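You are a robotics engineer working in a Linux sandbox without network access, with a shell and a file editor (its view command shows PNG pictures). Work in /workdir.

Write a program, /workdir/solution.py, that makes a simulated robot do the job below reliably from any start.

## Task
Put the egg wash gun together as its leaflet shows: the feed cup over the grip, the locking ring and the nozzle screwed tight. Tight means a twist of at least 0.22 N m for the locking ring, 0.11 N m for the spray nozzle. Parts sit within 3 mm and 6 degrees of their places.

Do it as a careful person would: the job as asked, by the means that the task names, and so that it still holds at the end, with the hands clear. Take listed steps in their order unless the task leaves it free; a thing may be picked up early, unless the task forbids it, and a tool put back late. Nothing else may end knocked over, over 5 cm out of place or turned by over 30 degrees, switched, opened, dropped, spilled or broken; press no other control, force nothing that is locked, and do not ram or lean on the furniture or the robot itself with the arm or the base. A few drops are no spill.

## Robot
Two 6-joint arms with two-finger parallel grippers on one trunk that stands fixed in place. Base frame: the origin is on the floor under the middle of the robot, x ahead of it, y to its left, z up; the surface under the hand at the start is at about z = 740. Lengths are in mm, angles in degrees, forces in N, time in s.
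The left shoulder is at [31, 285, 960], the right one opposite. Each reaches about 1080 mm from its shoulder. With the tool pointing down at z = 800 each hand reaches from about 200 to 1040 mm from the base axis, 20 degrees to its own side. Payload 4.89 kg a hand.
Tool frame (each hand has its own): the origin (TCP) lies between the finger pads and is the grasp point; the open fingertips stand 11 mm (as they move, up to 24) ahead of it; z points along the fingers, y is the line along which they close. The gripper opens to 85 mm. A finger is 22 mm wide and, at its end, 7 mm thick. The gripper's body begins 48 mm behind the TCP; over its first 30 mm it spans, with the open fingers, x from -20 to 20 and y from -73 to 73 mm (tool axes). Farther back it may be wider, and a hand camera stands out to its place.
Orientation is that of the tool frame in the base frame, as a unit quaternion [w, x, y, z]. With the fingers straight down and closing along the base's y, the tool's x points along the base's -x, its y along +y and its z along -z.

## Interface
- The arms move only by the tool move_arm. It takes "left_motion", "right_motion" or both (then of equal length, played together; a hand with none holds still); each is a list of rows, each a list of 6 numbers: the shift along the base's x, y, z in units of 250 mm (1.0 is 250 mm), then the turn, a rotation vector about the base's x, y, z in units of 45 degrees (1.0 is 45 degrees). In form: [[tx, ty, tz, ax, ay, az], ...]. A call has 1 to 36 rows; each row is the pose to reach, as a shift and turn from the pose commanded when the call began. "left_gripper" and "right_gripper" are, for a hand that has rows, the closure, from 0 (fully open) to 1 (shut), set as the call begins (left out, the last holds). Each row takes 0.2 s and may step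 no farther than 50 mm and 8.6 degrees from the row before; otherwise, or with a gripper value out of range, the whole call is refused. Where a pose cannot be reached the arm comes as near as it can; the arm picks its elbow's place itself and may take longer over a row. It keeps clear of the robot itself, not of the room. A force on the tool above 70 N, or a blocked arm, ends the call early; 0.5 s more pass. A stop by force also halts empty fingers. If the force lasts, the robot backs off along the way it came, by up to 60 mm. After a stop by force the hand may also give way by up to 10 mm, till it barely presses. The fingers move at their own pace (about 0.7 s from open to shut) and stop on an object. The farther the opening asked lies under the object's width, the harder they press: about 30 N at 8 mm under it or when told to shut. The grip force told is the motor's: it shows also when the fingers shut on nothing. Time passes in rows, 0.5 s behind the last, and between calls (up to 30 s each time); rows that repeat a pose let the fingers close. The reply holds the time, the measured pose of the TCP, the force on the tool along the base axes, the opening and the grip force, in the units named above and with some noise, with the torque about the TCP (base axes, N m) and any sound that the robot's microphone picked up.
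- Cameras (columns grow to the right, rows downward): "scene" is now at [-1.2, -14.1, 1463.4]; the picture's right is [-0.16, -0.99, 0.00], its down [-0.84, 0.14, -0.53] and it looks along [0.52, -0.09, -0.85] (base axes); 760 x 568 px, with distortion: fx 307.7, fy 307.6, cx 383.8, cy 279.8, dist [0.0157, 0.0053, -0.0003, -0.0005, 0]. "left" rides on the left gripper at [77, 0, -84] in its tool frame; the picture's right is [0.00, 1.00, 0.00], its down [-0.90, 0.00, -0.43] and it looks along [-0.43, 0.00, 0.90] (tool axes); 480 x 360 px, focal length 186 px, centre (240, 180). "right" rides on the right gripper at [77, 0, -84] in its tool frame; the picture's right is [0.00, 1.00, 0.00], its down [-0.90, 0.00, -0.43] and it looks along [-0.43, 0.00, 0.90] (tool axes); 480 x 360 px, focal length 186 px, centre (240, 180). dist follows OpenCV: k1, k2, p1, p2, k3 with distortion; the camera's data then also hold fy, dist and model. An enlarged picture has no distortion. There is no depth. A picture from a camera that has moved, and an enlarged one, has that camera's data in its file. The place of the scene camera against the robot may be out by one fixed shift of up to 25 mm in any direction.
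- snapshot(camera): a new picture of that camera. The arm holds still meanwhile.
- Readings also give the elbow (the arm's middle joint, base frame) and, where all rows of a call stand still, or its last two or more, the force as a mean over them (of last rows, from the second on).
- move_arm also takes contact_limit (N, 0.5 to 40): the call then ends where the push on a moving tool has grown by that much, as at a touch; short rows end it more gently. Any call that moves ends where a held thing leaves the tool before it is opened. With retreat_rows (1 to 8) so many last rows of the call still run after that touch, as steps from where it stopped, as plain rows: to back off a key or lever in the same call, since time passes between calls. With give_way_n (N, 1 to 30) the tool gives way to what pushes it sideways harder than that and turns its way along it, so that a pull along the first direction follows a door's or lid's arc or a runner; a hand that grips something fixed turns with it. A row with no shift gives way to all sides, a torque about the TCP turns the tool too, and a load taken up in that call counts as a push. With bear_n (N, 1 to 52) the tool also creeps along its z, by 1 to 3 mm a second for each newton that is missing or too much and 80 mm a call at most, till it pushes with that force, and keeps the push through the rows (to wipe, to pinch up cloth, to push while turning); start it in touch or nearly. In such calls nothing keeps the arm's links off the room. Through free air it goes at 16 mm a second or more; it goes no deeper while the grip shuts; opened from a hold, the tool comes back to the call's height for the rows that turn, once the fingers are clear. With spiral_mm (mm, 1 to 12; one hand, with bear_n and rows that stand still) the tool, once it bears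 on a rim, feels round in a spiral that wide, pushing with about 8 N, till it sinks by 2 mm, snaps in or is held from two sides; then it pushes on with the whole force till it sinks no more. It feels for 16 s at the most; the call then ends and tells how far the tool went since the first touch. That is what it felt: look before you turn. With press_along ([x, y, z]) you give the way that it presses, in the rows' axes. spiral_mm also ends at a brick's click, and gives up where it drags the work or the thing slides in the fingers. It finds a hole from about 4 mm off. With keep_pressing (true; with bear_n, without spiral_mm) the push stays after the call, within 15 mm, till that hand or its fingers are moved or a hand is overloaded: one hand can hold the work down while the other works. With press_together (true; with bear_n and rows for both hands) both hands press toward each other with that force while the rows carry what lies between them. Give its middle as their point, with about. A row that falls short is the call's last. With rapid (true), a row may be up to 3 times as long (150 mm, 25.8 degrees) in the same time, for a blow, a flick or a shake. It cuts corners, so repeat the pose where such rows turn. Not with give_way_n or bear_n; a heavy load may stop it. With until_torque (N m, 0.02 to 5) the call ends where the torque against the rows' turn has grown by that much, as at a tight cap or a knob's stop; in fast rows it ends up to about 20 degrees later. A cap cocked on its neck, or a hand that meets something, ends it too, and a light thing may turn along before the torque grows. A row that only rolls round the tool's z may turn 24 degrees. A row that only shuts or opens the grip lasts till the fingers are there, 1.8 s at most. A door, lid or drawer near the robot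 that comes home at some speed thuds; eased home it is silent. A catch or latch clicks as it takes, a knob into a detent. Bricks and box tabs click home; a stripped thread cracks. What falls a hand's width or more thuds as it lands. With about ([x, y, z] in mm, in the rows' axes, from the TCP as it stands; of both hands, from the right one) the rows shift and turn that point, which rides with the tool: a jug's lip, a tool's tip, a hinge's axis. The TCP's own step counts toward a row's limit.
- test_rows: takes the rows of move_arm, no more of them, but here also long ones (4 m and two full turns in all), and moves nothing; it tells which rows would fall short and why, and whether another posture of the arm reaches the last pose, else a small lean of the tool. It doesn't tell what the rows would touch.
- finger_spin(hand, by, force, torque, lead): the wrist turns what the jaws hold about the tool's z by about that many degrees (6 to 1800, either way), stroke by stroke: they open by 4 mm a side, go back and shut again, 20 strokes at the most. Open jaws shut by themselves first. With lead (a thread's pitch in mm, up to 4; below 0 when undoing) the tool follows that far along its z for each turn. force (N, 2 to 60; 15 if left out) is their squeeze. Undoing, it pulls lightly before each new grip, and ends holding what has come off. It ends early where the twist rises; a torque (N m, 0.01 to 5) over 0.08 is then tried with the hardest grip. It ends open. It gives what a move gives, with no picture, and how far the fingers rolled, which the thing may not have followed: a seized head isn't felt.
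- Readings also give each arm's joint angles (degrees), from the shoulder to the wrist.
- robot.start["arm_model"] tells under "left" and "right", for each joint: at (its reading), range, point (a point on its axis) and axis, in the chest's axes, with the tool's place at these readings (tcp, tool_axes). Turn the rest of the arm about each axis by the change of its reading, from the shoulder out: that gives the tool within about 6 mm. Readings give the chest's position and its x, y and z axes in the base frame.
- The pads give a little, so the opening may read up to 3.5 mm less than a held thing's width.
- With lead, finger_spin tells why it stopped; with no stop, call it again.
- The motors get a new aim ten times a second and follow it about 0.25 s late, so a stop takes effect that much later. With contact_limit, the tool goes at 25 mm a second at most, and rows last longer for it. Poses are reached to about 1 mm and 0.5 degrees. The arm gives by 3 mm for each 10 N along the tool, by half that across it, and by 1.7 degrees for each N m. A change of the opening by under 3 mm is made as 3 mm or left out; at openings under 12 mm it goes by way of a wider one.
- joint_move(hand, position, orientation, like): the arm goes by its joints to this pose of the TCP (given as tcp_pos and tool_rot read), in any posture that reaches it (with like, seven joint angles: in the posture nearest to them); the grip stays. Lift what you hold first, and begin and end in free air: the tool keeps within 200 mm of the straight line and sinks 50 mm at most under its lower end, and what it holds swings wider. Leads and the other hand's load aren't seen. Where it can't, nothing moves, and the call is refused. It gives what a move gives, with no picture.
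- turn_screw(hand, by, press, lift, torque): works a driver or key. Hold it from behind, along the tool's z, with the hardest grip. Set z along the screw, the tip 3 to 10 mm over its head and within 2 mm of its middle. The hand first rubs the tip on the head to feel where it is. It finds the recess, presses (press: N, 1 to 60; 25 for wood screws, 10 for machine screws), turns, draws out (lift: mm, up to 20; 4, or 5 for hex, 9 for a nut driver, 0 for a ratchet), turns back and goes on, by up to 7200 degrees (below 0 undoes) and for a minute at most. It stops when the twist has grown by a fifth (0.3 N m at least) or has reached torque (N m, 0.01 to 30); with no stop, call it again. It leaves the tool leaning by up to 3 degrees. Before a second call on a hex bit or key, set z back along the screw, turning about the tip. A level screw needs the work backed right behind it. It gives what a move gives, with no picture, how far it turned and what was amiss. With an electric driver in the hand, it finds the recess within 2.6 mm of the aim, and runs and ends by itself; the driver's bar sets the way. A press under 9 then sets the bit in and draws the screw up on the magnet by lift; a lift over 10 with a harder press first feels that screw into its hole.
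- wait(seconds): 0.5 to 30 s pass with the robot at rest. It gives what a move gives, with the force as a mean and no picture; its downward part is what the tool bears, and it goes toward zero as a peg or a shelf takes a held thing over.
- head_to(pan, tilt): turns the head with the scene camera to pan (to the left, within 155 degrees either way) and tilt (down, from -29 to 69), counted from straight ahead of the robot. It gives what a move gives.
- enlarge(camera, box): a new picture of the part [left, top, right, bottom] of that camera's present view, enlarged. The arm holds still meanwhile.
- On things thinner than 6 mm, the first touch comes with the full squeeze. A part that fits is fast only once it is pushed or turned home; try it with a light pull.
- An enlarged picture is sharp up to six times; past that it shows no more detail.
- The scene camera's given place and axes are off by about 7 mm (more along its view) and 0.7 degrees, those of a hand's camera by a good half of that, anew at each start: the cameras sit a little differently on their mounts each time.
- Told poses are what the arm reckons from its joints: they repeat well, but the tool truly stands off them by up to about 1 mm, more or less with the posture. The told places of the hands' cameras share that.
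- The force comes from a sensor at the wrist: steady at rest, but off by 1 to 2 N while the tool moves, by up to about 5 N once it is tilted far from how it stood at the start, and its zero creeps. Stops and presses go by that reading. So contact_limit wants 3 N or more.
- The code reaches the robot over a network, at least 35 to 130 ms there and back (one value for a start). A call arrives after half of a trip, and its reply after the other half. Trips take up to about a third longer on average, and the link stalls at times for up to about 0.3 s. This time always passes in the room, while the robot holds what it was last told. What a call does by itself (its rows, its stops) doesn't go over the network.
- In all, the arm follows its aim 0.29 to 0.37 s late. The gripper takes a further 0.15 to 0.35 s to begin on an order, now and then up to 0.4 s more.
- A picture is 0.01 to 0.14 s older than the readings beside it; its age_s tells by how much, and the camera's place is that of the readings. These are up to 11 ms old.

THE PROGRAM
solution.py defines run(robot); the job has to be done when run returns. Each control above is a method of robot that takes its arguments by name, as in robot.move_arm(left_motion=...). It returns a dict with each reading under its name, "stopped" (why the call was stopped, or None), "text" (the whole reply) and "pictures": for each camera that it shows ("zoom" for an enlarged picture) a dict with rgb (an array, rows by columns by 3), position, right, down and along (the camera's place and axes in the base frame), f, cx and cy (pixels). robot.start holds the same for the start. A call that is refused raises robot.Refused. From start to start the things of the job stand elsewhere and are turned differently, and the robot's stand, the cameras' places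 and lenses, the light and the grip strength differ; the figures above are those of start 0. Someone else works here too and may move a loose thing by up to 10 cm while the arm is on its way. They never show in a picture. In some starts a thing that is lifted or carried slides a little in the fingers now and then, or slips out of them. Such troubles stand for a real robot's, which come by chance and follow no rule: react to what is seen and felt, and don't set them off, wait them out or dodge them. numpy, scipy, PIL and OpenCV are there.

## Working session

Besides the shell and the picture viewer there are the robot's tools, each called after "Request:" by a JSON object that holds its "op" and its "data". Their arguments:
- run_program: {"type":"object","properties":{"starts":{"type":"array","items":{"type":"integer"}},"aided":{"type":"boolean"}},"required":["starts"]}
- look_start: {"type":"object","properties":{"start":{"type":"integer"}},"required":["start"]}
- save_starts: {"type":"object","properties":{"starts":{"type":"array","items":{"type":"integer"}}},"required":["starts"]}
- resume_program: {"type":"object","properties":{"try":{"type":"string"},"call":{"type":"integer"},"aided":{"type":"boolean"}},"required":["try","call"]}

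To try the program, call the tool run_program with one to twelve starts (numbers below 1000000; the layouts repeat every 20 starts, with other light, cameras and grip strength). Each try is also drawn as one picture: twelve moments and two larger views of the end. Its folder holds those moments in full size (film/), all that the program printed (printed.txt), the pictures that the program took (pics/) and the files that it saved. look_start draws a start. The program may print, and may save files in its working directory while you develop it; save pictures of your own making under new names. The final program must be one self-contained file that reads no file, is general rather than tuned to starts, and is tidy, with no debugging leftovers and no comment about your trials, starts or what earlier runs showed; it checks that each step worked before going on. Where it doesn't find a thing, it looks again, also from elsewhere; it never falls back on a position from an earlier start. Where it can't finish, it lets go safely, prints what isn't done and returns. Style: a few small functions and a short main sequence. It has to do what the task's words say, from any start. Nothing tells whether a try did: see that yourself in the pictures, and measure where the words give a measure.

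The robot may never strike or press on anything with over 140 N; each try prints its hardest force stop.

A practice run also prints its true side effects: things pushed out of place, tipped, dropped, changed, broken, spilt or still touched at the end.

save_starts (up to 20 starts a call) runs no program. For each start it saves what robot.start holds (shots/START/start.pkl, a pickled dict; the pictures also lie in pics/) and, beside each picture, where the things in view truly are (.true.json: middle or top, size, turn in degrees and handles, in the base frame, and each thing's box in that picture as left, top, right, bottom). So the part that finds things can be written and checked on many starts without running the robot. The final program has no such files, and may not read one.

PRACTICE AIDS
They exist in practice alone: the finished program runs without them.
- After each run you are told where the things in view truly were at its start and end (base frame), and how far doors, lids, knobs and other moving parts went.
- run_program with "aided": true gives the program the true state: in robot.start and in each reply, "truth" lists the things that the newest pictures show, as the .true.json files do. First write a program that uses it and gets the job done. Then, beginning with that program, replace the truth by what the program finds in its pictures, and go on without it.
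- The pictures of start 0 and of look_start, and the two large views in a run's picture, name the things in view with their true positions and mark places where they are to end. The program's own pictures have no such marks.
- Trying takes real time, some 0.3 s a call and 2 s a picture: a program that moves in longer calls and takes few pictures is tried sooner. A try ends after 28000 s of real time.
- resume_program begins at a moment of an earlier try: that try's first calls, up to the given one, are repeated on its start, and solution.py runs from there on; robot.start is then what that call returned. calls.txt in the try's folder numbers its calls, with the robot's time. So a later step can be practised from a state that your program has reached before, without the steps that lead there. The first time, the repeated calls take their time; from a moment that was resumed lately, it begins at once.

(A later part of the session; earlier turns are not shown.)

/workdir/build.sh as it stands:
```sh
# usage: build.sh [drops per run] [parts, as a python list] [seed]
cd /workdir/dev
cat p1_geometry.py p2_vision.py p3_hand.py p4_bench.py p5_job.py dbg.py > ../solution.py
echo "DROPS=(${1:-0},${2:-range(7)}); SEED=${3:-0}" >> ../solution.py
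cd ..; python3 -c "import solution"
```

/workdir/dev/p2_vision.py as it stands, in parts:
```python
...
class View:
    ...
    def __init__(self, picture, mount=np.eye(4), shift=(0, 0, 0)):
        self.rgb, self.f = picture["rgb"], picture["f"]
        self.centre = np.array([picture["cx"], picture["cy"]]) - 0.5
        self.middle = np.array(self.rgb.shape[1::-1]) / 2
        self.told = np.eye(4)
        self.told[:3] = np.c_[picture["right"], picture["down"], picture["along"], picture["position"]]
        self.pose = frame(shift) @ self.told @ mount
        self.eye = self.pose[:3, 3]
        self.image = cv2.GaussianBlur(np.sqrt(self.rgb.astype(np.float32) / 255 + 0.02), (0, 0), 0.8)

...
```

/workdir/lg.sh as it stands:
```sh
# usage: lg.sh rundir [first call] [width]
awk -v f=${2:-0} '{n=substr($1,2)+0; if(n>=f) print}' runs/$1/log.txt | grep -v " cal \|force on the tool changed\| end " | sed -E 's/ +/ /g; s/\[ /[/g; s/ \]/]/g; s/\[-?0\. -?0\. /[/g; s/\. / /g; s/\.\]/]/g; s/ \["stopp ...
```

```bash
cd /workdir; for d in runs/066_*; do echo "$d: $(cat $d/printed.txt | head -3) $(grep -c finger_spin $d/calls.txt) spins, $(ls $d/pics/*.png | wc -l) pics"; done; ls runs/066_start166/pics/*.png | xargs -n1 basename | tr '\n' ' '; grep -n finger_spin runs/066_start166/calls.txt; cat mont.py; cat turns.py
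```

```text
runs/066_start159:  6 spins, 96 pics
runs/066_start160:  6 spins, 88 pics
runs/066_start161:  6 spins, 91 pics
runs/066_start162:  6 spins, 101 pics
runs/066_start163:  6 spins, 133 pics
runs/066_start164:  6 spins, 90 pics
runs/066_start165:  6 spins, 183 pics
runs/066_start166:  6 spins, 89 pics
runs/066_start167:  6 spins, 87 pics
runs/066_start168:  6 spins, 89 pics
000_left.png 000_right.png 000_scene.png 005_zoom.png 009_zoom.png 012_zoom.png 014_zoom.png 017_zoom.png 019_zoom.png 022_zoom.png 024_zoom.png 027_zoom.png 029_zoom.png 032_zoom.png 034_zoom.png 037_zoom.png 043_zoom.png 045_zoom.png 048_zoom.png 050_zoom.png 053_zoom.png 055_zoom.png 058_zoom.png 060_zoom.png 063_zoom.png 067_zoom.png 070_zoom.png 072_zoom.png 075_zoom.png 077_zoom.png 080_zoom.png 082_zoom.png 085_zoom.png 089_zoom.png 091_zoom.png 094_zoom.png 096_zoom.png 098_zoom.png 101_zoom.png 103_zoom.png 105_zoom.png 110_zoom.png 113_zoom.png 118_zoom.png 124_zoom.png 126_zoom.png 130_zoom.png 132_zoom.png 136_zoom.png 139_zoom.png 143_zoom.png 149_zoom.png 152_zoom.png 154_zoom.png 162_zoom.png 167_zoom.png 172_zoom.png 176_zoom.png 178_zoom.png 185_zoom.png 192_zoom.png 198_zoom.png 201_zoom.png 203_zoom.png 208_zoom.png 214_zoom.png 218_zoom.png 224_zoom.png 227_zoom.png 229_zoom.png 238_zoom.png 251_zoom.png 258_zoom.png 263_zoom.png 268_zoom.png 270_zoom.png 274_zoom.png 287_zoom.png 293_zoom.png 299_zoom.png 303_zoom.png 305_zoom.png 312_zoom.png 319_zoom.png 324_zoom.png 327_zoom.png 331_zoom.png 339_zoom.png 349_zoom.png 204:204 523.2 s finger_spin
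205:205 551.8 s finger_spin
206:206 565.5 s finger_spin
296:296 867.5 s finger_spin
297:297 894.6 s finger_spin
298:298 908.3 s finger_spin
import sys, cv2, numpy as np
# usage: mont.py out cols scale files...
out,cols,sc=sys.argv[1],int(sys.argv[2]),float(sys.argv[3])
ims=[]
for f in sys.argv[4:]:
    im=cv2.imread(f); 
    im=cv2.resize(im,None,fx=sc,fy=sc,interpolation=cv2.INTER_AREA if sc<1 else cv2.INTER_CUBIC)
    cv2.putText(im,'/'.join(f.split('/')[-3:]).replace('/pics','').replace('.png',''),(3,12),0,0.4,(0,255,255),1)
    ims.append(im)
h=max(i.shape[0] for i in ims); w=max(i.shape[1] for i in ims)
rows=(len(ims)+cols-1)//cols
M=np.zeros((rows*h,cols*w,3),np.uint8)
for k,i in enumerate(ims): M[k//cols*h:k//cols*h+i.shape[0],k%cols*w:k%cols*w+i.shape[1]]=i
cv2.imwrite(out,M)
import glob,re,sys
for d in sorted(glob.glob('runs/'+sys.argv[1]+'*')):
    try: L=open(d+'/log.txt').read().split('\n')
    except: continue
    rel={}; g=0
    for l in L:
        m=re.match(r'#\d+ gun .*T:\[.*\] \[.* (-?[\d.]+)\] t',l)
        if m: g=float(m.group(1))
        m=re.match(r'#\d+ sits (locking ring|spray nozzle) .*T:\[.* ([\d.]+) *\] \[.* (-?[\d.]+)\] t',l)
        if m: rel.setdefault(m.group(1),[]).append((float(m.group(2)),float(m.group(3))-g))
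    print(d[5:],*['%s %d'%(k[-4:],1080+(v[-2][1]-v[-1][1]+180)%360-180) for k,v in rel.items() if len(v)>1])
```

```bash
cd /workdir; cat > gunpics.py <<'E'
import sys,glob,json,cv2,numpy as np
# usage: gunpics.py rundir:x,y ...  -> crops round the gun's axis from the program's close pictures, in time order
rows=[]
for a in sys.argv[1:]:
    d,xy=a.split(':'); p=np.r_[list(map(float,xy.split(','))),860]; ims=[]
    fs=sorted(glob.glob(f'runs/{d}/pics/*_zoom.png'),key=lambda f:int(f.split('/')[-1].split('_')[0]))
    for f in fs[44:]:
        j=json.load(open(f[:-3]+'json')); q=np.array([j['right'],j['down'],j['along']])@(p-j['position'])
        F=j.get('f',j.get('fx')); im=cv2.imread(f)
        if not 60<q[2]<290: continue
        uv=q[:2]/q[2]*F+(j['cx'],j['cy']); s=F/q[2]
        if abs(uv-np.array(im.shape[1::-1])/2).max()>110 or not 2<s<4.2: continue
        c=cv2.resize(cv2.getRectSubPix(im,(int(100*s),)*2,tuple(map(float,uv))),(125,125),interpolation=cv2.INTER_AREA)
        cv2.putText(c,f.split('/')[-1][:3],(2,10),0,0.35,(0,255,255),1); ims.append(c)
    print(d,len(ims)); ims=ims[-20:]; ims+=[ims[0]*0]*(20-len(ims)); rows+=[np.hstack(ims[:10]),np.hstack(ims[10:])]
cv2.imwrite('m.png',np.vstack(rows))
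E
python3 gunpics.py 066_start161:462,-62 066_start164:500,-3 066_start166:452,-42
```

```text
066_start161 19
066_start164 17
066_start166 19
```

View /workdir/m.png

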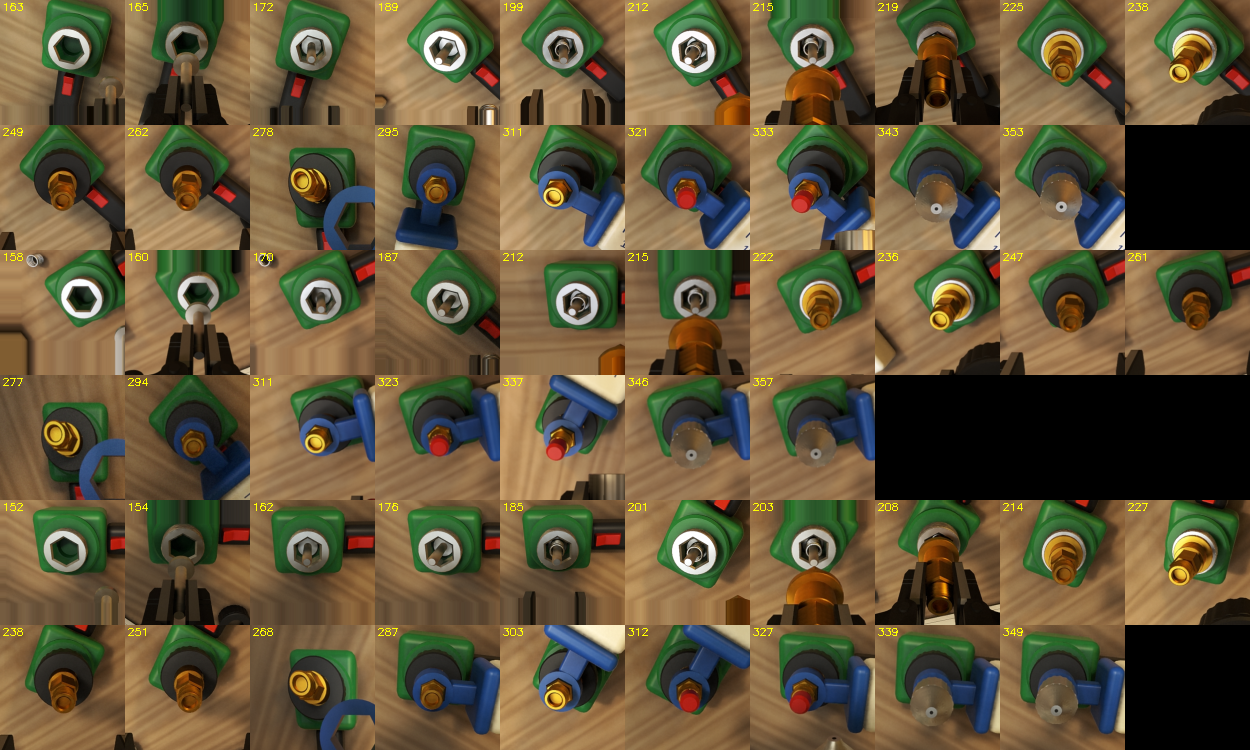

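```bash
cd /workdir; cat > strip.py <<'E'
import sys,glob,cv2,numpy as np
# usage: strip.py rundir first last -> small copies of the program's pictures
d,a,b=sys.argv[1],int(sys.argv[2]),int(sys.argv[3])
fs=[f for f in sorted(glob.glob(f'runs/{d}/pics/*_zoom.png'),key=lambda f:int(f.split('/')[-1].split('_')[0]))][a:b]
ims=[]
for f in fs:
    c=cv2.resize(cv2.imread(f),(128,96),interpolation=cv2.INTER_AREA); cv2.putText(c,f.split('/')[-1][:3],(2,10),0,0.35,(0,255,255),1); ims.append(c)
ims+=[ims[0]*0]*(-len(ims)%11)
cv2.imwrite(sys.argv[4],np.vstack([np.hstack(ims[i:i+11]) for i in range(0,len(ims),11)]))
E
python3 strip.py 066_start163 44 140 m.png; python3 strip.py 066_start165 42 190 m2.png
```

```text
(no output)
```

View /workdir/m.png

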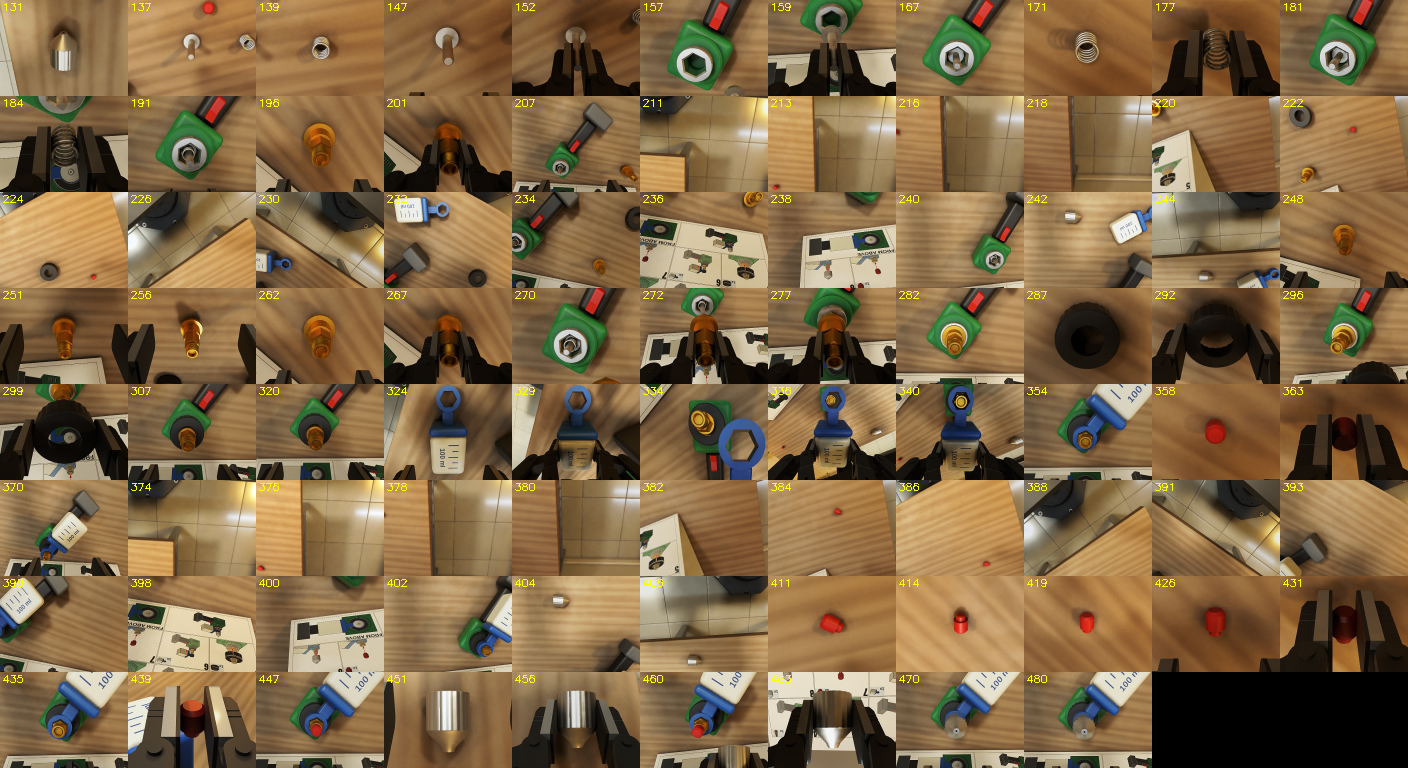

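View /workdir/m2.png

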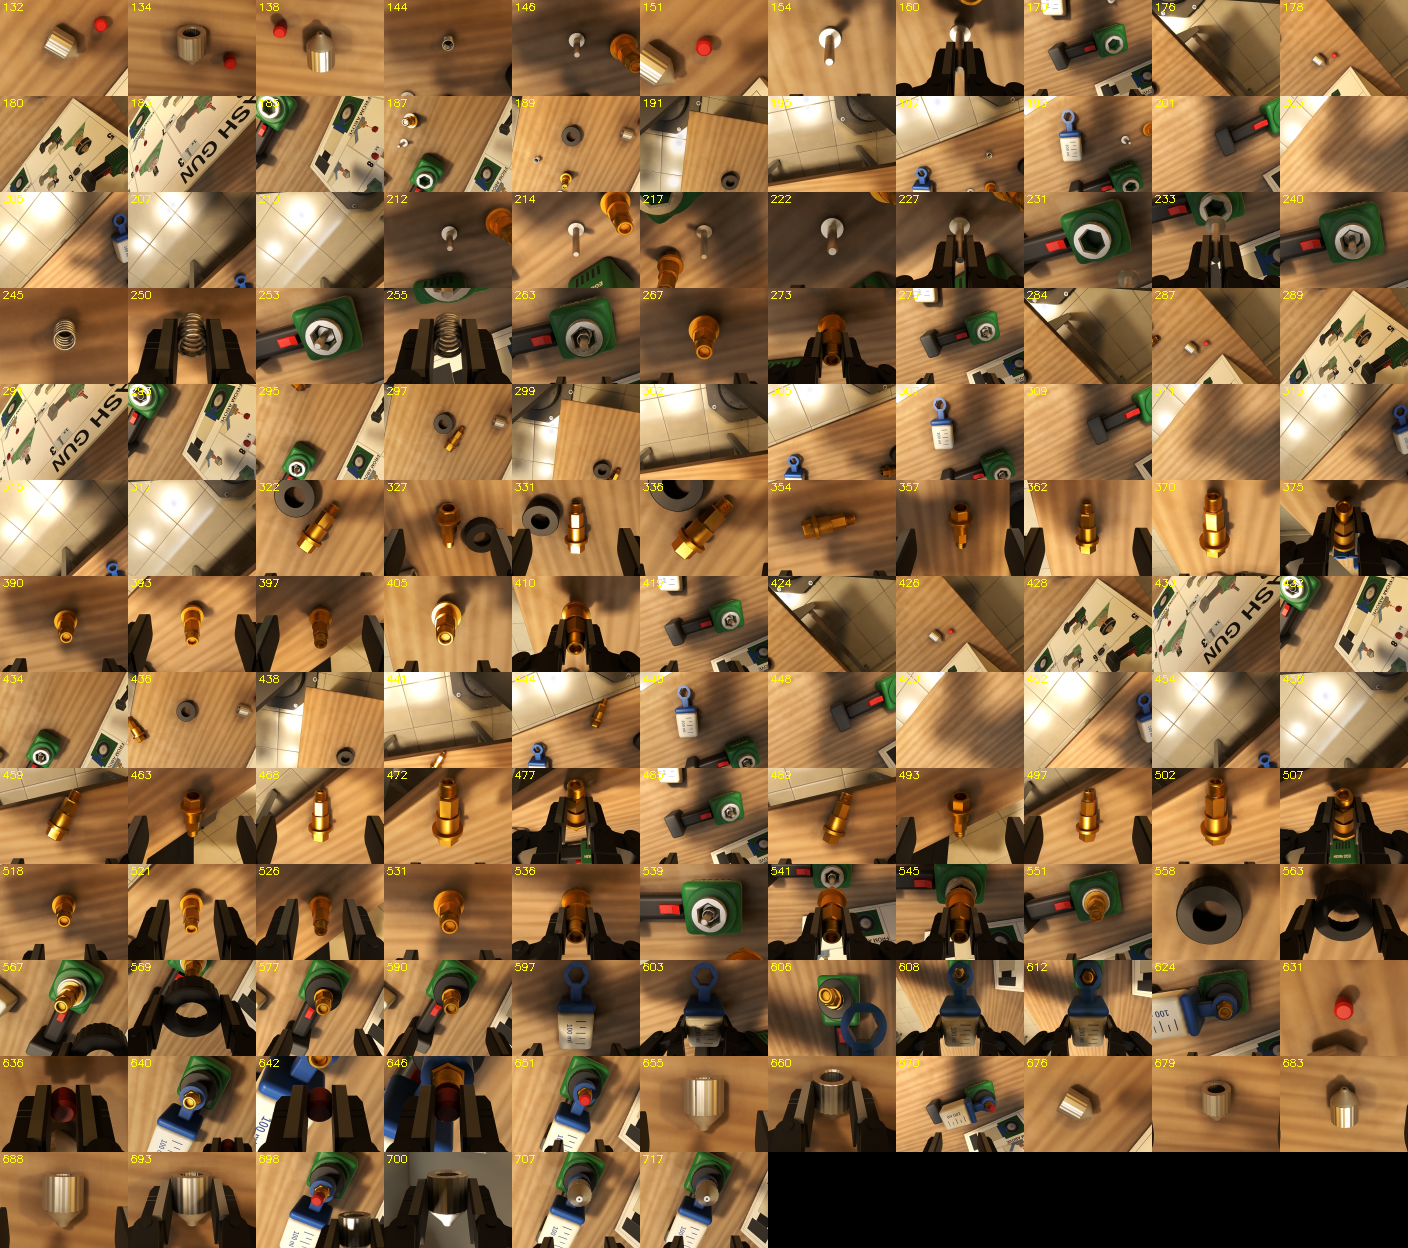

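```bash
cd /workdir; cp solution.py final_v1.py; sh build.sh; cat chk.sh
```

```text
# usage: chk.sh runprefix
for d in runs/$1*; do echo "== $d"; grep "FAILED\| off \|adopted\|spiral " $d/log.txt | sed -E 's/ +/ /g' | cut -c1-130; done
```

Request:
{"op": "run_program", "data": {"starts": [169,170,171,172,173,174,175,176,177,178,179,180], "aided": true}}

```text
start 169: the program ran to its end; ended at 995 s after 329 calls; force stops 0; side effects: none; picture: runs/067_start169/film.png
truly, at the start (base frame, mm): spray gun body middle [549.0, 19.0, 786.0], turned -97.0 degrees; gun piston middle [361.0, 158.0, 766.0], turned 119.0 degrees; piston spring middle [461.0, 63.0, 750.0], turned -14.0 degrees; pump barrel middle [369.0, 104.0, 776.0], turned 99.0 degrees; feed cup middle [390.0, -250.0, 765.0], turned 13.0 degrees; swirl valve middle [446.0, 5.0, 748.0], turned 42.0 degrees; locking ring middle [412.0, -115.0, 751.0], turned 75.0 degrees; spray nozzle middle [544.0, 170.0, 754.0], turned -142.0 degrees; leaflet middle [795.0, -49.0, 873.0], turned -103.0 degrees; cube tin middle [615.0, -610.0, 767.0], turned -90.0 degrees
truly, at the end (base frame, mm): spray gun body middle [596.0, -44.0, 786.0], turned -107.0 degrees; piston spring middle [613.0, 14.0, 821.0], turned -21.0 degrees; pump barrel middle [613.0, 14.0, 853.0], turned 73.0 degrees; feed cup middle [601.0, -29.0, 863.0], turned -107.0 degrees; swirl valve middle [613.0, 14.0, 893.0], turned 39.0 degrees; locking ring middle [614.0, 13.0, 830.0], turned 48.0 degrees; spray nozzle middle [613.0, 14.0, 896.0], turned 101.0 degrees; cube tin middle [615.0, -610.0, 767.0], turned -90.0 degrees; cube tin middle [615.0, -702.0, 767.0], turned -90.0 degrees

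start 170: the program ran to its end; ended at 999 s after 330 calls; force stops 0; side effects: none; picture: runs/067_start170/film.png
truly, at the start (base frame, mm): spray gun body middle [485.0, -15.0, 786.0], turned -90.0 degrees; gun piston middle [272.0, 24.0, 766.0], turned -37.0 degrees; piston spring middle [580.0, 26.0, 750.0], turned 35.0 degrees; pump barrel middle [366.0, 208.0, 776.0], turned 119.0 degrees; feed cup middle [502.0, -182.0, 765.0], turned -156.0 degrees; swirl valve middle [611.0, 211.0, 748.0], turned 136.0 degrees; locking ring middle [370.0, 123.0, 751.0], turned 52.0 degrees; spray nozzle middle [392.0, 26.0, 754.0], turned -72.0 degrees; leaflet middle [748.0, 4.0, 873.0], turned -93.0 degrees; cube tin middle [565.0, -560.0, 767.0], turned -90.0 degrees; cube tin middle [665.0, -560.0, 767.0], turned -90.0 degrees
truly, at the end (base frame, mm): spray gun body middle [477.0, -16.0, 786.0], turned -97.0 degrees; piston spring middle [484.0, 44.0, 821.0], turned -180.0 degrees; pump barrel middle [484.0, 44.0, 853.0], turned 143.0 degrees; feed cup middle [478.0, 0.0, 863.0], turned -97.0 degrees; swirl valve middle [485.0, 44.0, 893.0], turned 127.0 degrees; locking ring middle [485.0, 44.0, 830.0], turned 27.0 degrees; spray nozzle middle [484.0, 44.0, 896.0], turned 110.0 degrees; cube tin middle [565.0, -652.0, 767.0], turned -90.0 degrees; cube tin middle [565.0, -560.0, 767.0], turned -90.0 degrees; frozen plain dough roll middle [545.0, -775.0, 764.0], turned -90.0 degrees

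start 171: the program ran to its end; ended at 3764 s after 874 calls; force stops 0; side effects: gun cup on the floor; picture: runs/067_start171/film.png
truly, at the start (base frame, mm): spray gun body middle [488.0, 150.0, 786.0], turned 178.0 degrees; gun piston middle [385.0, 231.0, 766.0], turned 142.0 degrees; piston spring middle [438.0, 9.0, 750.0], turned -141.0 degrees; pump barrel middle [474.0, 318.0, 776.0], turned 80.0 degrees; feed cup middle [375.0, -190.0, 765.0], turned 82.0 degrees; swirl valve middle [492.0, 17.0, 748.0], turned 113.0 degrees; locking ring middle [536.0, 292.0, 751.0], turned -93.0 degrees; spray nozzle middle [448.0, 79.0, 754.0], turned -175.0 degrees; leaflet middle [792.0, 8.0, 873.0], turned -84.0 degrees
truly, at the end (base frame, mm): spray gun body middle [488.0, 151.0, 786.0], turned 178.0 degrees; pump barrel middle [548.0, 149.0, 853.0], turned 57.0 degrees; feed cup middle [466.0, 418.0, 25.0], turned 59.0 degrees; swirl valve middle [492.0, 17.0, 748.0], turned 113.0 degrees; locking ring middle [548.0, 149.0, 830.0], turned -123.0 degrees; spray nozzle middle [448.0, 79.0, 754.0], turned -175.0 degrees; frozen plain dough roll middle [595.0, -725.0, 764.0], turned -90.0 degrees; cube tin middle [615.0, -602.0, 767.0], turned -90.0 degrees
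Not done (the feed cup was not found): feed cup, swirl valve, spray nozzle

start 172: the program ran to its end; ended at 1692 s after 448 calls; force stops 0; side effects: none; picture: runs/067_start172/film.png
truly, at the start (base frame, mm): spray gun body middle [557.0, -136.0, 786.0], turned -106.0 degrees; gun piston middle [551.0, 21.0, 766.0], turned 114.0 degrees; piston spring middle [387.0, 106.0, 750.0], turned 104.0 degrees; pump barrel middle [379.0, -7.0, 776.0], turned 92.0 degrees; feed cup middle [539.0, -339.0, 765.0], turned -61.0 degrees; swirl valve middle [445.0, -144.0, 748.0], turned 154.0 degrees; locking ring middle [499.0, 114.0, 751.0], turned 124.0 degrees; spray nozzle middle [441.0, 252.0, 754.0], turned -3.0 degrees; cube tin middle [665.0, -560.0, 767.0], turned -90.0 degrees; leaflet middle [822.0, -10.0, 873.0], turned -107.0 degrees; cube tin middle [765.0, -560.0, 767.0], turned -90.0 degrees; cube tin middle [665.0, -652.0, 767.0], turned -90.0 degrees; cube tin middle [765.0, -652.0, 767.0], turned -90.0 degrees
truly, at the end (base frame, mm): spray gun body middle [547.0, -135.0, 786.0], turned -124.0 degrees; gun piston middle [580.0, -85.0, 832.0], turned 37.0 degrees; pump barrel middle [580.0, -86.0, 853.0], turned 56.0 degrees; feed cup middle [556.0, -123.0, 863.0], turned -124.0 degrees; swirl valve middle [580.0, -86.0, 893.0], turned 164.0 degrees; locking ring middle [580.0, -85.0, 830.0], turned 77.0 degrees; spray nozzle middle [580.0, -86.0, 896.0], turned 99.0 degrees

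start 173: the program ran to its end; ended at 890 s after 306 calls; force stops 0; side effects: none; picture: runs/067_start173/film.png
truly, at the start (base frame, mm): spray gun body middle [561.0, 34.0, 786.0], turned 112.0 degrees; gun piston middle [436.0, 43.0, 766.0], turned 47.0 degrees; piston spring middle [553.0, 307.0, 750.0], turned -131.0 degrees; pump barrel middle [371.0, 219.0, 776.0], turned 54.0 degrees; feed cup middle [419.0, -208.0, 765.0], turned 115.0 degrees; swirl valve middle [586.0, 180.0, 748.0], turned 42.0 degrees; locking ring middle [466.0, 232.0, 751.0], turned -39.0 degrees; spray nozzle middle [387.0, -36.0, 754.0], turned 2.0 degrees; leaflet middle [788.0, 103.0, 873.0], turned -93.0 degrees
truly, at the end (base frame, mm): spray gun body middle [569.0, 33.0, 786.0], turned 110.0 degrees; gun piston middle [590.0, -24.0, 832.0], turned 24.0 degrees; piston spring middle [590.0, -23.0, 821.0], turned -161.0 degrees; pump barrel middle [590.0, -24.0, 853.0], turned 51.0 degrees; feed cup middle [574.0, 18.0, 863.0], turned 111.0 degrees; swirl valve middle [590.0, -24.0, 893.0], turned -12.0 degrees; locking ring middle [590.0, -24.0, 830.0], turned -78.0 degrees; spray nozzle middle [590.0, -24.0, 896.0], turned -126.0 degrees; cube tin middle [615.0, -602.0, 767.0], turned -90.0 degrees

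start 174: the program ran to its end; ended at 1031 s after 328 calls; force stops 0; side effects: none; picture: runs/067_start174/film.png
truly, at the start (base frame, mm): spray gun body middle [396.0, 12.0, 786.0], turned 166.0 degrees; gun piston middle [391.0, 259.0, 766.0], turned -11.0 degrees; piston spring middle [663.0, 219.0, 750.0], turned -139.0 degrees; pump barrel middle [361.0, 165.0, 776.0], turned 123.0 degrees; feed cup middle [460.0, -154.0, 765.0], turned 46.0 degrees; swirl valve middle [339.0, -204.0, 748.0], turned -76.0 degrees; locking ring middle [551.0, 166.0, 751.0], turned -56.0 degrees; spray nozzle middle [547.0, 0.0, 754.0], turned -168.0 degrees; leaflet middle [744.0, -81.0, 873.0], turned -79.0 degrees
truly, at the end (base frame, mm): spray gun body middle [397.0, 11.0, 786.0], turned 165.0 degrees; gun piston middle [455.0, -4.0, 832.0], turned -55.0 degrees; piston spring middle [455.0, -4.0, 821.0], turned -128.0 degrees; pump barrel middle [455.0, -4.0, 853.0], turned 104.0 degrees; feed cup middle [412.0, 8.0, 863.0], turned 164.0 degrees; locking ring middle [455.0, -4.0, 830.0], turned -84.0 degrees; spray nozzle middle [455.0, -4.0, 896.0], turned 139.0 degrees; cube tin middle [615.0, -652.0, 767.0], turned -90.0 degrees; cube tin middle [615.0, -560.0, 767.0], turned -90.0 degrees

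start 175: the program ran to its end; ended at 1618 s after 454 calls; force stops 0; side effects: none; picture: runs/067_start175/film.png
truly, at the start (base frame, mm): spray gun body middle [684.0, -6.0, 786.0], turned -82.0 degrees; gun piston middle [434.0, 34.0, 766.0], turned -49.0 degrees; piston spring middle [715.0, 132.0, 750.0], turned -167.0 degrees; pump barrel middle [601.0, 220.0, 776.0], turned 125.0 degrees; feed cup middle [558.0, -258.0, 765.0], turned -166.0 degrees; swirl valve middle [498.0, 12.0, 748.0], turned -28.0 degrees; locking ring middle [436.0, -24.0, 751.0], turned 97.0 degrees; spray nozzle middle [599.0, 70.0, 754.0], turned -161.0 degrees; leaflet middle [865.0, 29.0, 873.0], turned -88.0 degrees
truly, at the end (base frame, mm): spray gun body middle [662.0, -3.0, 786.0], turned -101.0 degrees; piston spring middle [673.0, 57.0, 821.0], turned -107.0 degrees; pump barrel middle [673.0, 56.0, 853.0], turned 139.0 degrees; feed cup middle [750.0, -188.0, 765.0], turned 97.0 degrees; swirl valve middle [498.0, 12.0, 748.0], turned -28.0 degrees; locking ring middle [673.0, 56.0, 830.0], turned 54.0 degrees; spray nozzle middle [599.0, 70.0, 754.0], turned -161.0 degrees
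Not done (no hand can take the feed cup): feed cup, swirl valve, spray nozzle

start 176: the program ran to its end; ended at 1051 s after 372 calls; force stops 0; side effects: none; picture: runs/067_start176/film.png
truly, at the start (base frame, mm): spray gun body middle [371.0, 92.0, 786.0], turned -179.0 degrees; gun piston middle [475.0, 3.0, 766.0], turned -98.0 degrees; piston spring middle [380.0, -132.0, 750.0], turned -167.0 degrees; pump barrel middle [561.0, 160.0, 776.0], turned 142.0 degrees; feed cup middle [362.0, -334.0, 765.0], turned 62.0 degrees; swirl valve middle [255.0, -56.0, 748.0], turned 105.0 degrees; locking ring middle [284.0, 193.0, 751.0], turned -136.0 degrees; spray nozzle middle [548.0, 25.0, 754.0], turned -65.0 degrees; leaflet middle [735.0, -31.0, 873.0], turned -82.0 degrees
truly, at the end (base frame, mm): spray gun body middle [372.0, 94.0, 786.0], turned 179.0 degrees; pump barrel middle [432.0, 93.0, 853.0], turned 119.0 degrees; feed cup middle [387.0, 94.0, 863.0], turned 179.0 degrees; locking ring middle [432.0, 93.0, 830.0], turned -134.0 degrees; spray nozzle middle [432.0, 93.0, 896.0], turned 46.0 degrees; cube tin middle [565.0, -652.0, 767.0], turned -90.0 degrees; cube tin middle [565.0, -560.0, 767.0], turned -90.0 degrees; frozen plain dough roll middle [545.0, -775.0, 764.0], turned -90.0 degrees

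start 177: the program ran to its end; ended at 874 s after 289 calls; force stops 0; side effects: none; picture: runs/067_start177/film.png
truly, at the start (base frame, mm): spray gun body middle [629.0, 94.0, 786.0], turned -89.0 degrees; gun piston middle [420.0, 239.0, 766.0], turned 70.0 degrees; piston spring middle [558.0, 81.0, 750.0], turned -164.0 degrees; pump barrel middle [563.0, 333.0, 776.0], turned 40.0 degrees; feed cup middle [594.0, -98.0, 765.0], turned 54.0 degrees; swirl valve middle [433.0, 44.0, 748.0], turned -1.0 degrees; locking ring middle [716.0, 186.0, 751.0], turned 13.0 degrees; spray nozzle middle [781.0, 341.0, 754.0], turned 27.0 degrees; cube tin middle [715.0, -460.0, 767.0], turned -90.0 degrees; leaflet middle [888.0, 27.0, 873.0], turned -97.0 degrees
truly, at the end (base frame, mm): spray gun body middle [626.0, 95.0, 786.0], turned -92.0 degrees; gun piston middle [628.0, 155.0, 832.0], turned 55.0 degrees; piston spring middle [627.0, 155.0, 821.0], turned 165.0 degrees; pump barrel middle [628.0, 155.0, 853.0], turned 28.0 degrees; feed cup middle [627.0, 110.0, 863.0], turned -92.0 degrees; swirl valve middle [628.0, 155.0, 893.0], turned 11.0 degrees; locking ring middle [628.0, 155.0, 830.0], turned -4.0 degrees; spray nozzle middle [628.0, 155.0, 896.0], turned 138.0 degrees

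start 178: the program ran to its end; ended at 3844 s after 1038 calls; force stops 0; side effects: gun cup on the floor; gun cup was dropped, not set down; picture: runs/067_start178/film.png
truly, at the start (base frame, mm): spray gun body middle [702.0, -62.0, 786.0], turned -54.0 degrees; gun piston middle [556.0, 241.0, 766.0], turned -46.0 degrees; piston spring middle [573.0, 115.0, 750.0], turned 149.0 degrees; pump barrel middle [425.0, 9.0, 776.0], turned -74.0 degrees; feed cup middle [527.0, -85.0, 765.0], turned -73.0 degrees; swirl valve middle [586.0, 203.0, 748.0], turned -44.0 degrees; locking ring middle [648.0, 128.0, 751.0], turned 89.0 degrees; spray nozzle middle [404.0, 151.0, 754.0], turned 9.0 degrees
truly, at the end (base frame, mm): spray gun body middle [691.0, -68.0, 786.0], turned -68.0 degrees; gun piston middle [668.0, -13.0, 832.0], turned -54.0 degrees; piston spring middle [668.0, -13.0, 821.0], turned 126.0 degrees; pump barrel middle [668.0, -13.0, 853.0], turned -67.0 degrees; feed cup middle [377.0, 1032.0, 25.0], turned 172.0 degrees; swirl valve middle [586.0, 203.0, 748.0], turned -44.0 degrees; locking ring middle [668.0, -13.0, 830.0], turned 25.0 degrees; spray nozzle middle [404.0, 151.0, 754.0], turned 9.0 degrees
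Not done (the feed cup was not found): feed cup, swirl valve, spray nozzle

start 179: the program ran to its end; ended at 907 s after 293 calls; force stops 0; side effects: none; picture: runs/067_start179/film.png
truly, at the start (base frame, mm): spray gun body middle [591.0, 99.0, 786.0], turned -100.0 degrees; gun piston middle [458.0, 128.0, 766.0], turned -11.0 degrees; piston spring middle [630.0, 260.0, 750.0], turned 80.0 degrees; pump barrel middle [480.0, -46.0, 776.0], turned -147.0 degrees; feed cup middle [489.0, -139.0, 765.0], turned -160.0 degrees; swirl valve middle [676.0, 256.0, 748.0], turned 13.0 degrees; locking ring middle [454.0, 71.0, 751.0], turned -81.0 degrees; spray nozzle middle [542.0, 349.0, 754.0], turned -145.0 degrees; cube tin middle [665.0, -460.0, 767.0], turned -90.0 degrees; leaflet middle [843.0, 148.0, 873.0], turned -103.0 degrees; cube tin middle [765.0, -460.0, 767.0], turned -90.0 degrees
truly, at the end (base frame, mm): spray gun body middle [582.0, 101.0, 786.0], turned -115.0 degrees; gun piston middle [607.0, 155.0, 832.0], turned 53.0 degrees; piston spring middle [608.0, 156.0, 821.0], turned 11.0 degrees; pump barrel middle [607.0, 156.0, 853.0], turned -115.0 degrees; feed cup middle [588.0, 115.0, 863.0], turned -115.0 degrees; swirl valve middle [607.0, 156.0, 893.0], turned -14.0 degrees; locking ring middle [607.0, 156.0, 830.0], turned -94.0 degrees; spray nozzle middle [607.0, 156.0, 896.0], turned 64.0 degrees

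start 180: the program ran to its end; ended at 1085 s after 331 calls; force stops 0; side effects: none; picture: runs/067_start180/film.png
truly, at the start (base frame, mm): spray gun body middle [525.0, -2.0, 786.0], turned -35.0 degrees; gun piston middle [364.0, 196.0, 766.0], turned -56.0 degrees; piston spring middle [545.0, -281.0, 750.0], turned -166.0 degrees; pump barrel middle [380.0, -41.0, 776.0], turned -70.0 degrees; feed cup middle [302.0, -53.0, 765.0], turned 84.0 degrees; swirl valve middle [408.0, 223.0, 748.0], turned 9.0 degrees; locking ring middle [484.0, -165.0, 751.0], turned -179.0 degrees; spray nozzle middle [392.0, 114.0, 754.0], turned -101.0 degrees; leaflet middle [801.0, -113.0, 873.0], turned -82.0 degrees; cube tin middle [615.0, -610.0, 767.0], turned -90.0 degrees; cube tin middle [715.0, -610.0, 767.0], turned -90.0 degrees
truly, at the end (base frame, mm): spray gun body middle [524.0, -3.0, 786.0], turned -36.0 degrees; gun piston middle [476.0, 33.0, 832.0], turned -93.0 degrees; piston spring middle [476.0, 33.0, 821.0], turned -130.0 degrees; pump barrel middle [475.0, 33.0, 853.0], turned -36.0 degrees; feed cup middle [511.0, 7.0, 863.0], turned -36.0 degrees; swirl valve middle [475.0, 33.0, 893.0], turned -12.0 degrees; locking ring middle [475.0, 33.0, 830.0], turned -166.0 degrees; spray nozzle middle [475.0, 33.0, 896.0], turned 129.0 degrees; cube tin middle [615.0, -610.0, 767.0], turned -90.0 degrees; cube tin middle [615.0, -702.0, 767.0], turned -90.0 degrees
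```

```bash
cd /workdir; python3 turns.py 067; for d in runs/067_*; do echo "$d: $(cat $d/printed.txt | head -3)"; grep FAILED $d/log.txt | cut -c1-110; done
```

```text
067_start169 ring 1091 zzle 1080
067_start170 ring 1096 zzle 1080
067_start171 ring 1092
067_start172 ring 1092 zzle 1080
067_start173 ring 1094 zzle 1079
067_start174 ring 1091 zzle 1076
067_start175 ring 1097
067_start176 ring 1093 zzle 1081
067_start177 ring 1093 zzle 1080
067_start178 ring 1092
067_start179 ring 1099 zzle 1080
067_start180 ring 1091 zzle 1080
runs/067_start169: 
#124 FAILED the gun was not seen where it had been
runs/067_start170: 
runs/067_start171: Not done (the feed cup was not found): feed cup, swirl valve, spray nozzle
#240 FAILED the feed cup does not sit on the gun
#380 FAILED the feed cup was not found
#522 FAILED the feed cup was not found
#649 FAILED the feed cup was not found
#791 FAILED the feed cup was not found
#807 FAILED the feed cup was not found
#823 FAILED the feed cup was not found
#839 FAILED the feed cup was not found
#855 FAILED the feed cup was not found
#871 FAILED the feed cup was not found
runs/067_start172: 
#247 FAILED the fingers met something on their way to the feed cup
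runs/067_start173: 
runs/067_start174: 
runs/067_start175: Not done (no hand can take the feed cup): feed cup, swirl valve, spray nozzle
#270 FAILED the feed cup does not sit on the gun
#319 FAILED no hand can take the feed cup
#339 FAILED no hand can take the feed cup
#355 FAILED no hand can take the feed cup
#371 FAILED no hand can take the feed cup
#387 FAILED no hand can take the feed cup
#403 FAILED no hand can take the feed cup
#419 FAILED no hand can take the feed cup
#435 FAILED no hand can take the feed cup
#451 FAILED no hand can take the feed cup
runs/067_start176: 
#151 FAILED stopped in row 11 (right hand): the held thing left the tool; the commanded pose is now the measur
runs/067_start177: 
runs/067_start178: Not done (the feed cup was not found): feed cup, swirl valve, spray nozzle
#244 FAILED the feed cup slipped in the fingers
#308 FAILED the gun was not found
#353 FAILED the gun was not found
#398 FAILED the gun was not found
#413 FAILED stopped in row 10 (left hand): the held thing left the tool; the commanded pose is now the measure
#591 FAILED the feed cup was not found
#727 FAILED the feed cup was not found
#873 FAILED the feed cup was not found
#1017 FAILED the feed cup was not found
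#1035 FAILED the feed cup was not found
runs/067_start179: 
runs/067_start180: 
#218 FAILED the fingers did not close on the feed cup
```

```bash
cd /workdir; for p in 171:200 175:215 178:215; do s=${p%:*}; echo == $s; sh lg.sh 067_start$s ${p#*:} 175 | grep -v "guess\|candidate" | sed -n '/pick feed cup/,$p' | head -22; done
```

```text
== 171
#202 pick feed cup 238.5 right tilt 0 roll 63 width 49 put tilt 0 roll 135
#209 hover feed cup 0.61 [368.9 -233.0 739.5] [81.5] T:[368.7 -234.2] [82] t0
#212 gripped 49.2 16.6 [-0.29 0.35 0.57]
#214 load feed cup 0.58 49.2 [0.15 -0.21 -0.05] x0.3 t0.6 exp [368.7 -233.2 751.3] [81.5] T:[369.7 -234.2 752] [82] t0
#218 gun 0.47 [548.0 149.4] [177.5] T:[547.9 148.9] [178] t0
#220 load feed cup 0.50 48.8 [0.25 0.48 -1.1] x0.5 t-0.4 exp [547.9 149.0 923.3] [0.08 0.13 177.6] T:[549.6 149.4 924] [178] t0
#223 down stopped in row 14 (right hand): the forc 1.9 T:[547.6 149.6 833] [177] t16
#224 move_arm None ['heard: thud']
#225 move_arm None ['heard: thud']
#231 move_arm stopped in row 3 (right hand): it sank and bears again, or is held from two sides; the commanded pose is now the measured one ['the right tool went since the fir
#231 pressed 24.0 [-1.8 -0.65 -18.5] T:[442.9 379.6 -1] [59] t90
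#235 gun 0.39 [548.1 149.7] [171.2] T:[547.9 148.9] [178] t0
#235 sits feed cup 0.24 1.0 [548.0 149.7 840.5] [171.4] T:[442.9 379.6 -1] [59] t90
#237 gun 0.46 [548.2 149.5] [176.7] T:[547.9 148.9] [178] t0
#237 sits feed cup 0.30 -3.0 [548.2 149.5 836.4] [176.2] T:[442.9 379.6 -1] [59] t90
#240 gun 0.44 [548.1 149.7] [177.5] T:[547.9 148.9] [178] t0
#240 sits feed cup 0.27 15.3 [547.7 149.7 854.8] [177.7] T:[442.9 379.6 -1] [59] t90
#240 FAILED the feed cup does not sit on the gun
#246 confirm gun 0.61 [547.7 149.2] [177.5] T:[547.9 148.9] [178] t0
#291 ink [[-0.0, 0.0, 0.0], [-0.0, 0.0, 0.0]]
#291 confirm feed cup 0.25 [631.9 460.5 764.5] [90 -0 -0] T:[442.9 379.6 -1] [59] t90
#302 ink [[0.0, 0.0, 0.0], [0.0, 0.0, 0.027]]
== 175
== 178
```

```bash
cd /workdir; for s in 175 178; do echo == $s; sh lg.sh 067_start$s 0 175 | grep -v "guess\|candidate" | sed -n '/pick feed cup/,$p' | head -21; done; for s in 172 180; do echo == $s; sh lg.sh 067_start$s 0 175 | grep -v "guess\|candidate" | sed -n '/pick feed cup/,/FAILED/p' | head -12; done
```

```text
== 175
#213 pick feed cup 238.7 right tilt 0 roll -169 width 49 put tilt 0 roll -101
#220 hover feed cup 0.62 [600.7 -246.9 739.5] [-166.1] T:[601.3 -247.1] [-166] t0
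#223 gripped 49.2 31.4 [0.09 0.16 -0.53]
#225 load feed cup 0.60 49.2 [0.13 -0.05 0.64] x0.1 t0.2 exp [600.4 -246.7 751.2] [-166.1] T:[601.3 -247.1 752] [-166] t0
#229 gun 0.39 [674.7 53.5] [-81.0] T:[676.5 52.4] [-103] t0
#231 load feed cup 0.60 49.2 [-0.56 1.0 0.15] x1.2 t0.6 exp [675.2 53.1 924.1] [0 -0.25 -81.0] T:[675.0 53.1 925] [-81] t0
#234 down stopped in row 10 (right hand): the forc 19.4 T:[676.0 54.1 859] [-81] t0
#235 load feed cup 0.53 49.2 [-0.65] x0.1 t0.0 exp [675.5 54.1 858.4] [0.25 0.13 -81.0] T:[676.0 54.1 859] [-81] t0
#236 move_arm stopped in row 3 (right hand): it sank and bears again, or is held from two sides; the commanded pose is now the measured one ['the right tool went since the fir
#236 spiral 16.6 [-0.4, -0.6, -0.1] [675.3 52.8 855.6] [2.7 3.7 -79.7] T:[676.2 51.0 848] [-80] t5
#237 down stopped in row 3 (right hand): the force 15.7 T:[676.2 51.0 847] [-80] t6
#238 load feed cup 0.50 48.8 [-0.11] x0.0 t-0.0 exp [675.4 53.2 854.7] [2.6 3.7 -79.7] T:[676.2 51.0 847] [-80] t6
#239 move_arm None ['the right tool went since the first touch: [-8.8, -1.5, -1.7]']
#239 off right [679.3 -15.7 882] [-114.6 -133.4 -4.4] [687.9 -13.8 884.1] [-113.0 -135.6 -3.7] roll -100.8 3
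#239 spiral 14.5 [-5.6, -4.8, 8.3] [668.7 52.0 853.5] [3.1 4.3 -81.4] T:[669.0 50.1 844] [-81] t8
#240 down stopped in row 3 (right hand): the force 12.6 T:[669.0 50.1 842] [-81] t9
#241 load feed cup 0.43 49.2 [-0.81] x0.0 t-0.0 exp [668.2 52.3 851.6] [2.7 4 -81.4] T:[669.0 50.1 842] [-81] t9
#242 move_arm None ['the right tool went since the first touch: [-3.2, 4.6, -6.4]']
#242 off right [676.5 -9.9 874.7] [-121.9 -126.5 -6.1] [678.8 -15.1 880.7] [-114.8 -133.7 -3.8] roll -102.6 3
#242 spiral 8.2 [-6.4, -9.4, 7.9] [673.9 59.0 847.2] [4.4 4.5 -87.9] T:[674.4 53.6 833] [-88] t17
#243 off right [677.7 -7 921.2] [-122.6 -126.3 -5.6] [676.5 -9.9 924.7] [-121.9 -126.5 -6.1] roll -109.3 14
== 178
#214 pick feed cup 241.4 left tilt 0 roll -36 width 49 put tilt 0 roll -21
#218 hover feed cup 0.62 [513.9 -42.5 739.5] [-73.2] T:[513.9 -42.2] [-73] t0
#221 gripped 48.8 17.5 [-0.08 0.42 0.17]
#223 load feed cup 0.62 48.8 [-0.14 0.07 0.03] x0.1 t0.2 exp [513.5 -42.4 750.8] [-73.2] T:[513.9 -42.2 751] [-73] t0
#227 gun 0.42 [667.5 -13.0] [-47.5] T:[668.5 -12.3] [-68] t0
#229 load feed cup 0.60 48.8 [-0.07 -0.12 -14.2] x1.4 t-1.5 exp [667.8 -12.6 924.1] [0.17 0.15 -48.0] T:[668.0 -12.7 908] [-48] t2
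#229 adopted
#232 down stopped in row 11 (left hand): the force 17.1 T:[667.5 -13.3 855] [-47] t4
#233 load feed cup 0.50 48.8 [-0.08] x0.0 t0.0 exp [667.7 -13.1 856.1] [0.26 0.16 -47.5] T:[667.5 -13.3 855] [-47] t4
#234 move_arm stopped in row 3 (left hand): it sank and bears again, or is held from two sides; the commanded pose is now the measured one ['the left tool went since the first
#234 spiral 9.2 [-1.1, 0.6, 1.4] [668.0 -14.3 848.2] [0.25 1.5 -48.0] T:[669.0 -13.7 842] [-48] t9
#235 down stopped in row 3 (left hand): the force 8.4 T:[669.0 -13.7 841] [-48] t9
#236 load feed cup 0.36 48.8 [0.03] x0.0 t0.0 exp [668.2 -14.3 847.4] [0.13 1.3 -48.0] T:[669.0 -13.7 841] [-48] t9
#237 move_arm stopped in row 3 (left hand): it sank and bears again, or is held from two sides; the commanded pose is now the measured one ['the left tool went since the first
#237 spiral -4.1 [0.5, -0.4, 0.8] [662.2 -6.1 834.8] [4.6 9.6 -50.6] T:[666.8 -10.2 810] [-51] t34
#238 down None -4.3 T:[666.8 -10.2 809] [-51] t35
#239 load feed cup 0.22 48.8 [-0.06] x0.0 t0.0 exp [662.2 -5.9 834.7] [4.8 9.8 -50.6] T:[666.8 -10.2 809] [-51] t35
#242 gun 0.43 [667.6 -12.8] [-44.8] T:[668.5 -12.3] [-68] t0
#244 load feed cup 0.21 48.8 [-0.7 0.57 1.4] x0.8 t-1.2 exp [666.9 -12.6 923.9] [-0.25 0.14 -41.7] T:[667.7 -12.0 915] [-42] t24
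#244 FAILED the feed cup slipped in the fingers
#247 confirm gun 0.22 [667.7 -13.0] [-53.9] T:[668.5 -12.3] [-68] t0
== 172
#220 pick feed cup 243.9 right tilt 0 roll -52 width 49 put tilt 0 roll -129
#226 hover feed cup 0.57 [517.0 -301.1 739.5] [-61.5] T:[517.3 -299.9] [-61] t0
#229 gripped 48.6 42.4 [-0.52 0.26 0.37]
#231 load feed cup 0.51 48.6 [-0.52 0.34 -0.19] x0.6 t0.1 exp [516.6 -301.3 751.2] [-61.5] T:[517.0 -299.5 751] [-62] t0
#234 gun 0.56 [573.9 -79.5] [-117.1] T:[574.2 -77.5] [-117] t0
#236 load feed cup 0.55 48.6 [0.95 0.38 -0.34] x1.0 t0.4 exp [574.2 -80.4 923.4] [0.07 -0.12 -117.3] T:[575.9 -78.5 924] [-118] t0
#239 down stopped in row 10 (right hand): the forc 16.8 T:[574.2 -77.1 857] [-117] t0
#240 load feed cup 0.52 48.6 [-0.36] x0.0 t-0.0 exp [573.5 -79.2 855.8] [-0.06 -0.12 -117.3] T:[574.2 -77.1 857] [-117] t0
#241 move_arm None ['the right tool went since the first touch: [-0.5, -4.4, -3.0]']
#241 off right [543.2 -142 870.8] [-156.7 -86.5 -3.5] [543.5 -137.4 891.1] [-153.7 -93.6 -0] roll -133.8 3
#241 spiral -0.58 [1.4, -8.4, 9.5] [579.0 -85.4 838.4] [2.7 1 -122.1] T:[579.6 -84.0 834] [-122] t4
#243 off right [541.1 -139 937.2] [-156.0 -87.6 -2.6] [542.9 -141.5 941] [-156.5 -86.1 -3.5] roll -137.6 8
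== 180
#208 pick feed cup 241.7 right tilt 0 roll 43 width 49 put tilt 0 roll -64
#212 hover feed cup 0.65 [296.7 -97.7 739.5] [83.5] T:[297.3 -97.4] [84] t0
#215 gripped 39.6 0.00 [-0.53 -0.16 -0.33]
#218 FAILED the fingers did not close on the feed cup
#246 pick feed cup 239.4 left tilt 0 roll 133 width 49 put tilt 0 roll -6
#253 hover feed cup 0.64 [326.8 -152.7 739.5] [83.9] T:[326.3 -152.4] [84] t0
#256 gripped 49.2 21.5 [0.11 -0.45 0.17]
#258 load feed cup 0.63 49.2 [0.02 0.24 0.46] x0.3 t0.2 exp [327.6 -153.0 751.3] [83.9] T:[327.3 -152.4 752] [84] t0
#262 gun 0.55 [476.3 32.5] [-36.0] T:[475.4 33.2] [-36] t0
#264 load feed cup 0.59 48.8 [0.5 0.35 0.31] x0.6 t0.3 exp [476.3 32.2 924.1] [-0.28 0.55 -36.3] T:[476.8 33.2 924] [-36] t1
#267 down stopped in row 13 (left hand): the force 1.9 T:[475.8 33.2 836] [-36] t7
#274 move_arm stopped in row 3 (left hand): it sank and bears again, or is held from two sides; the commanded pose is now the measured one ['the left tool went since the first
```

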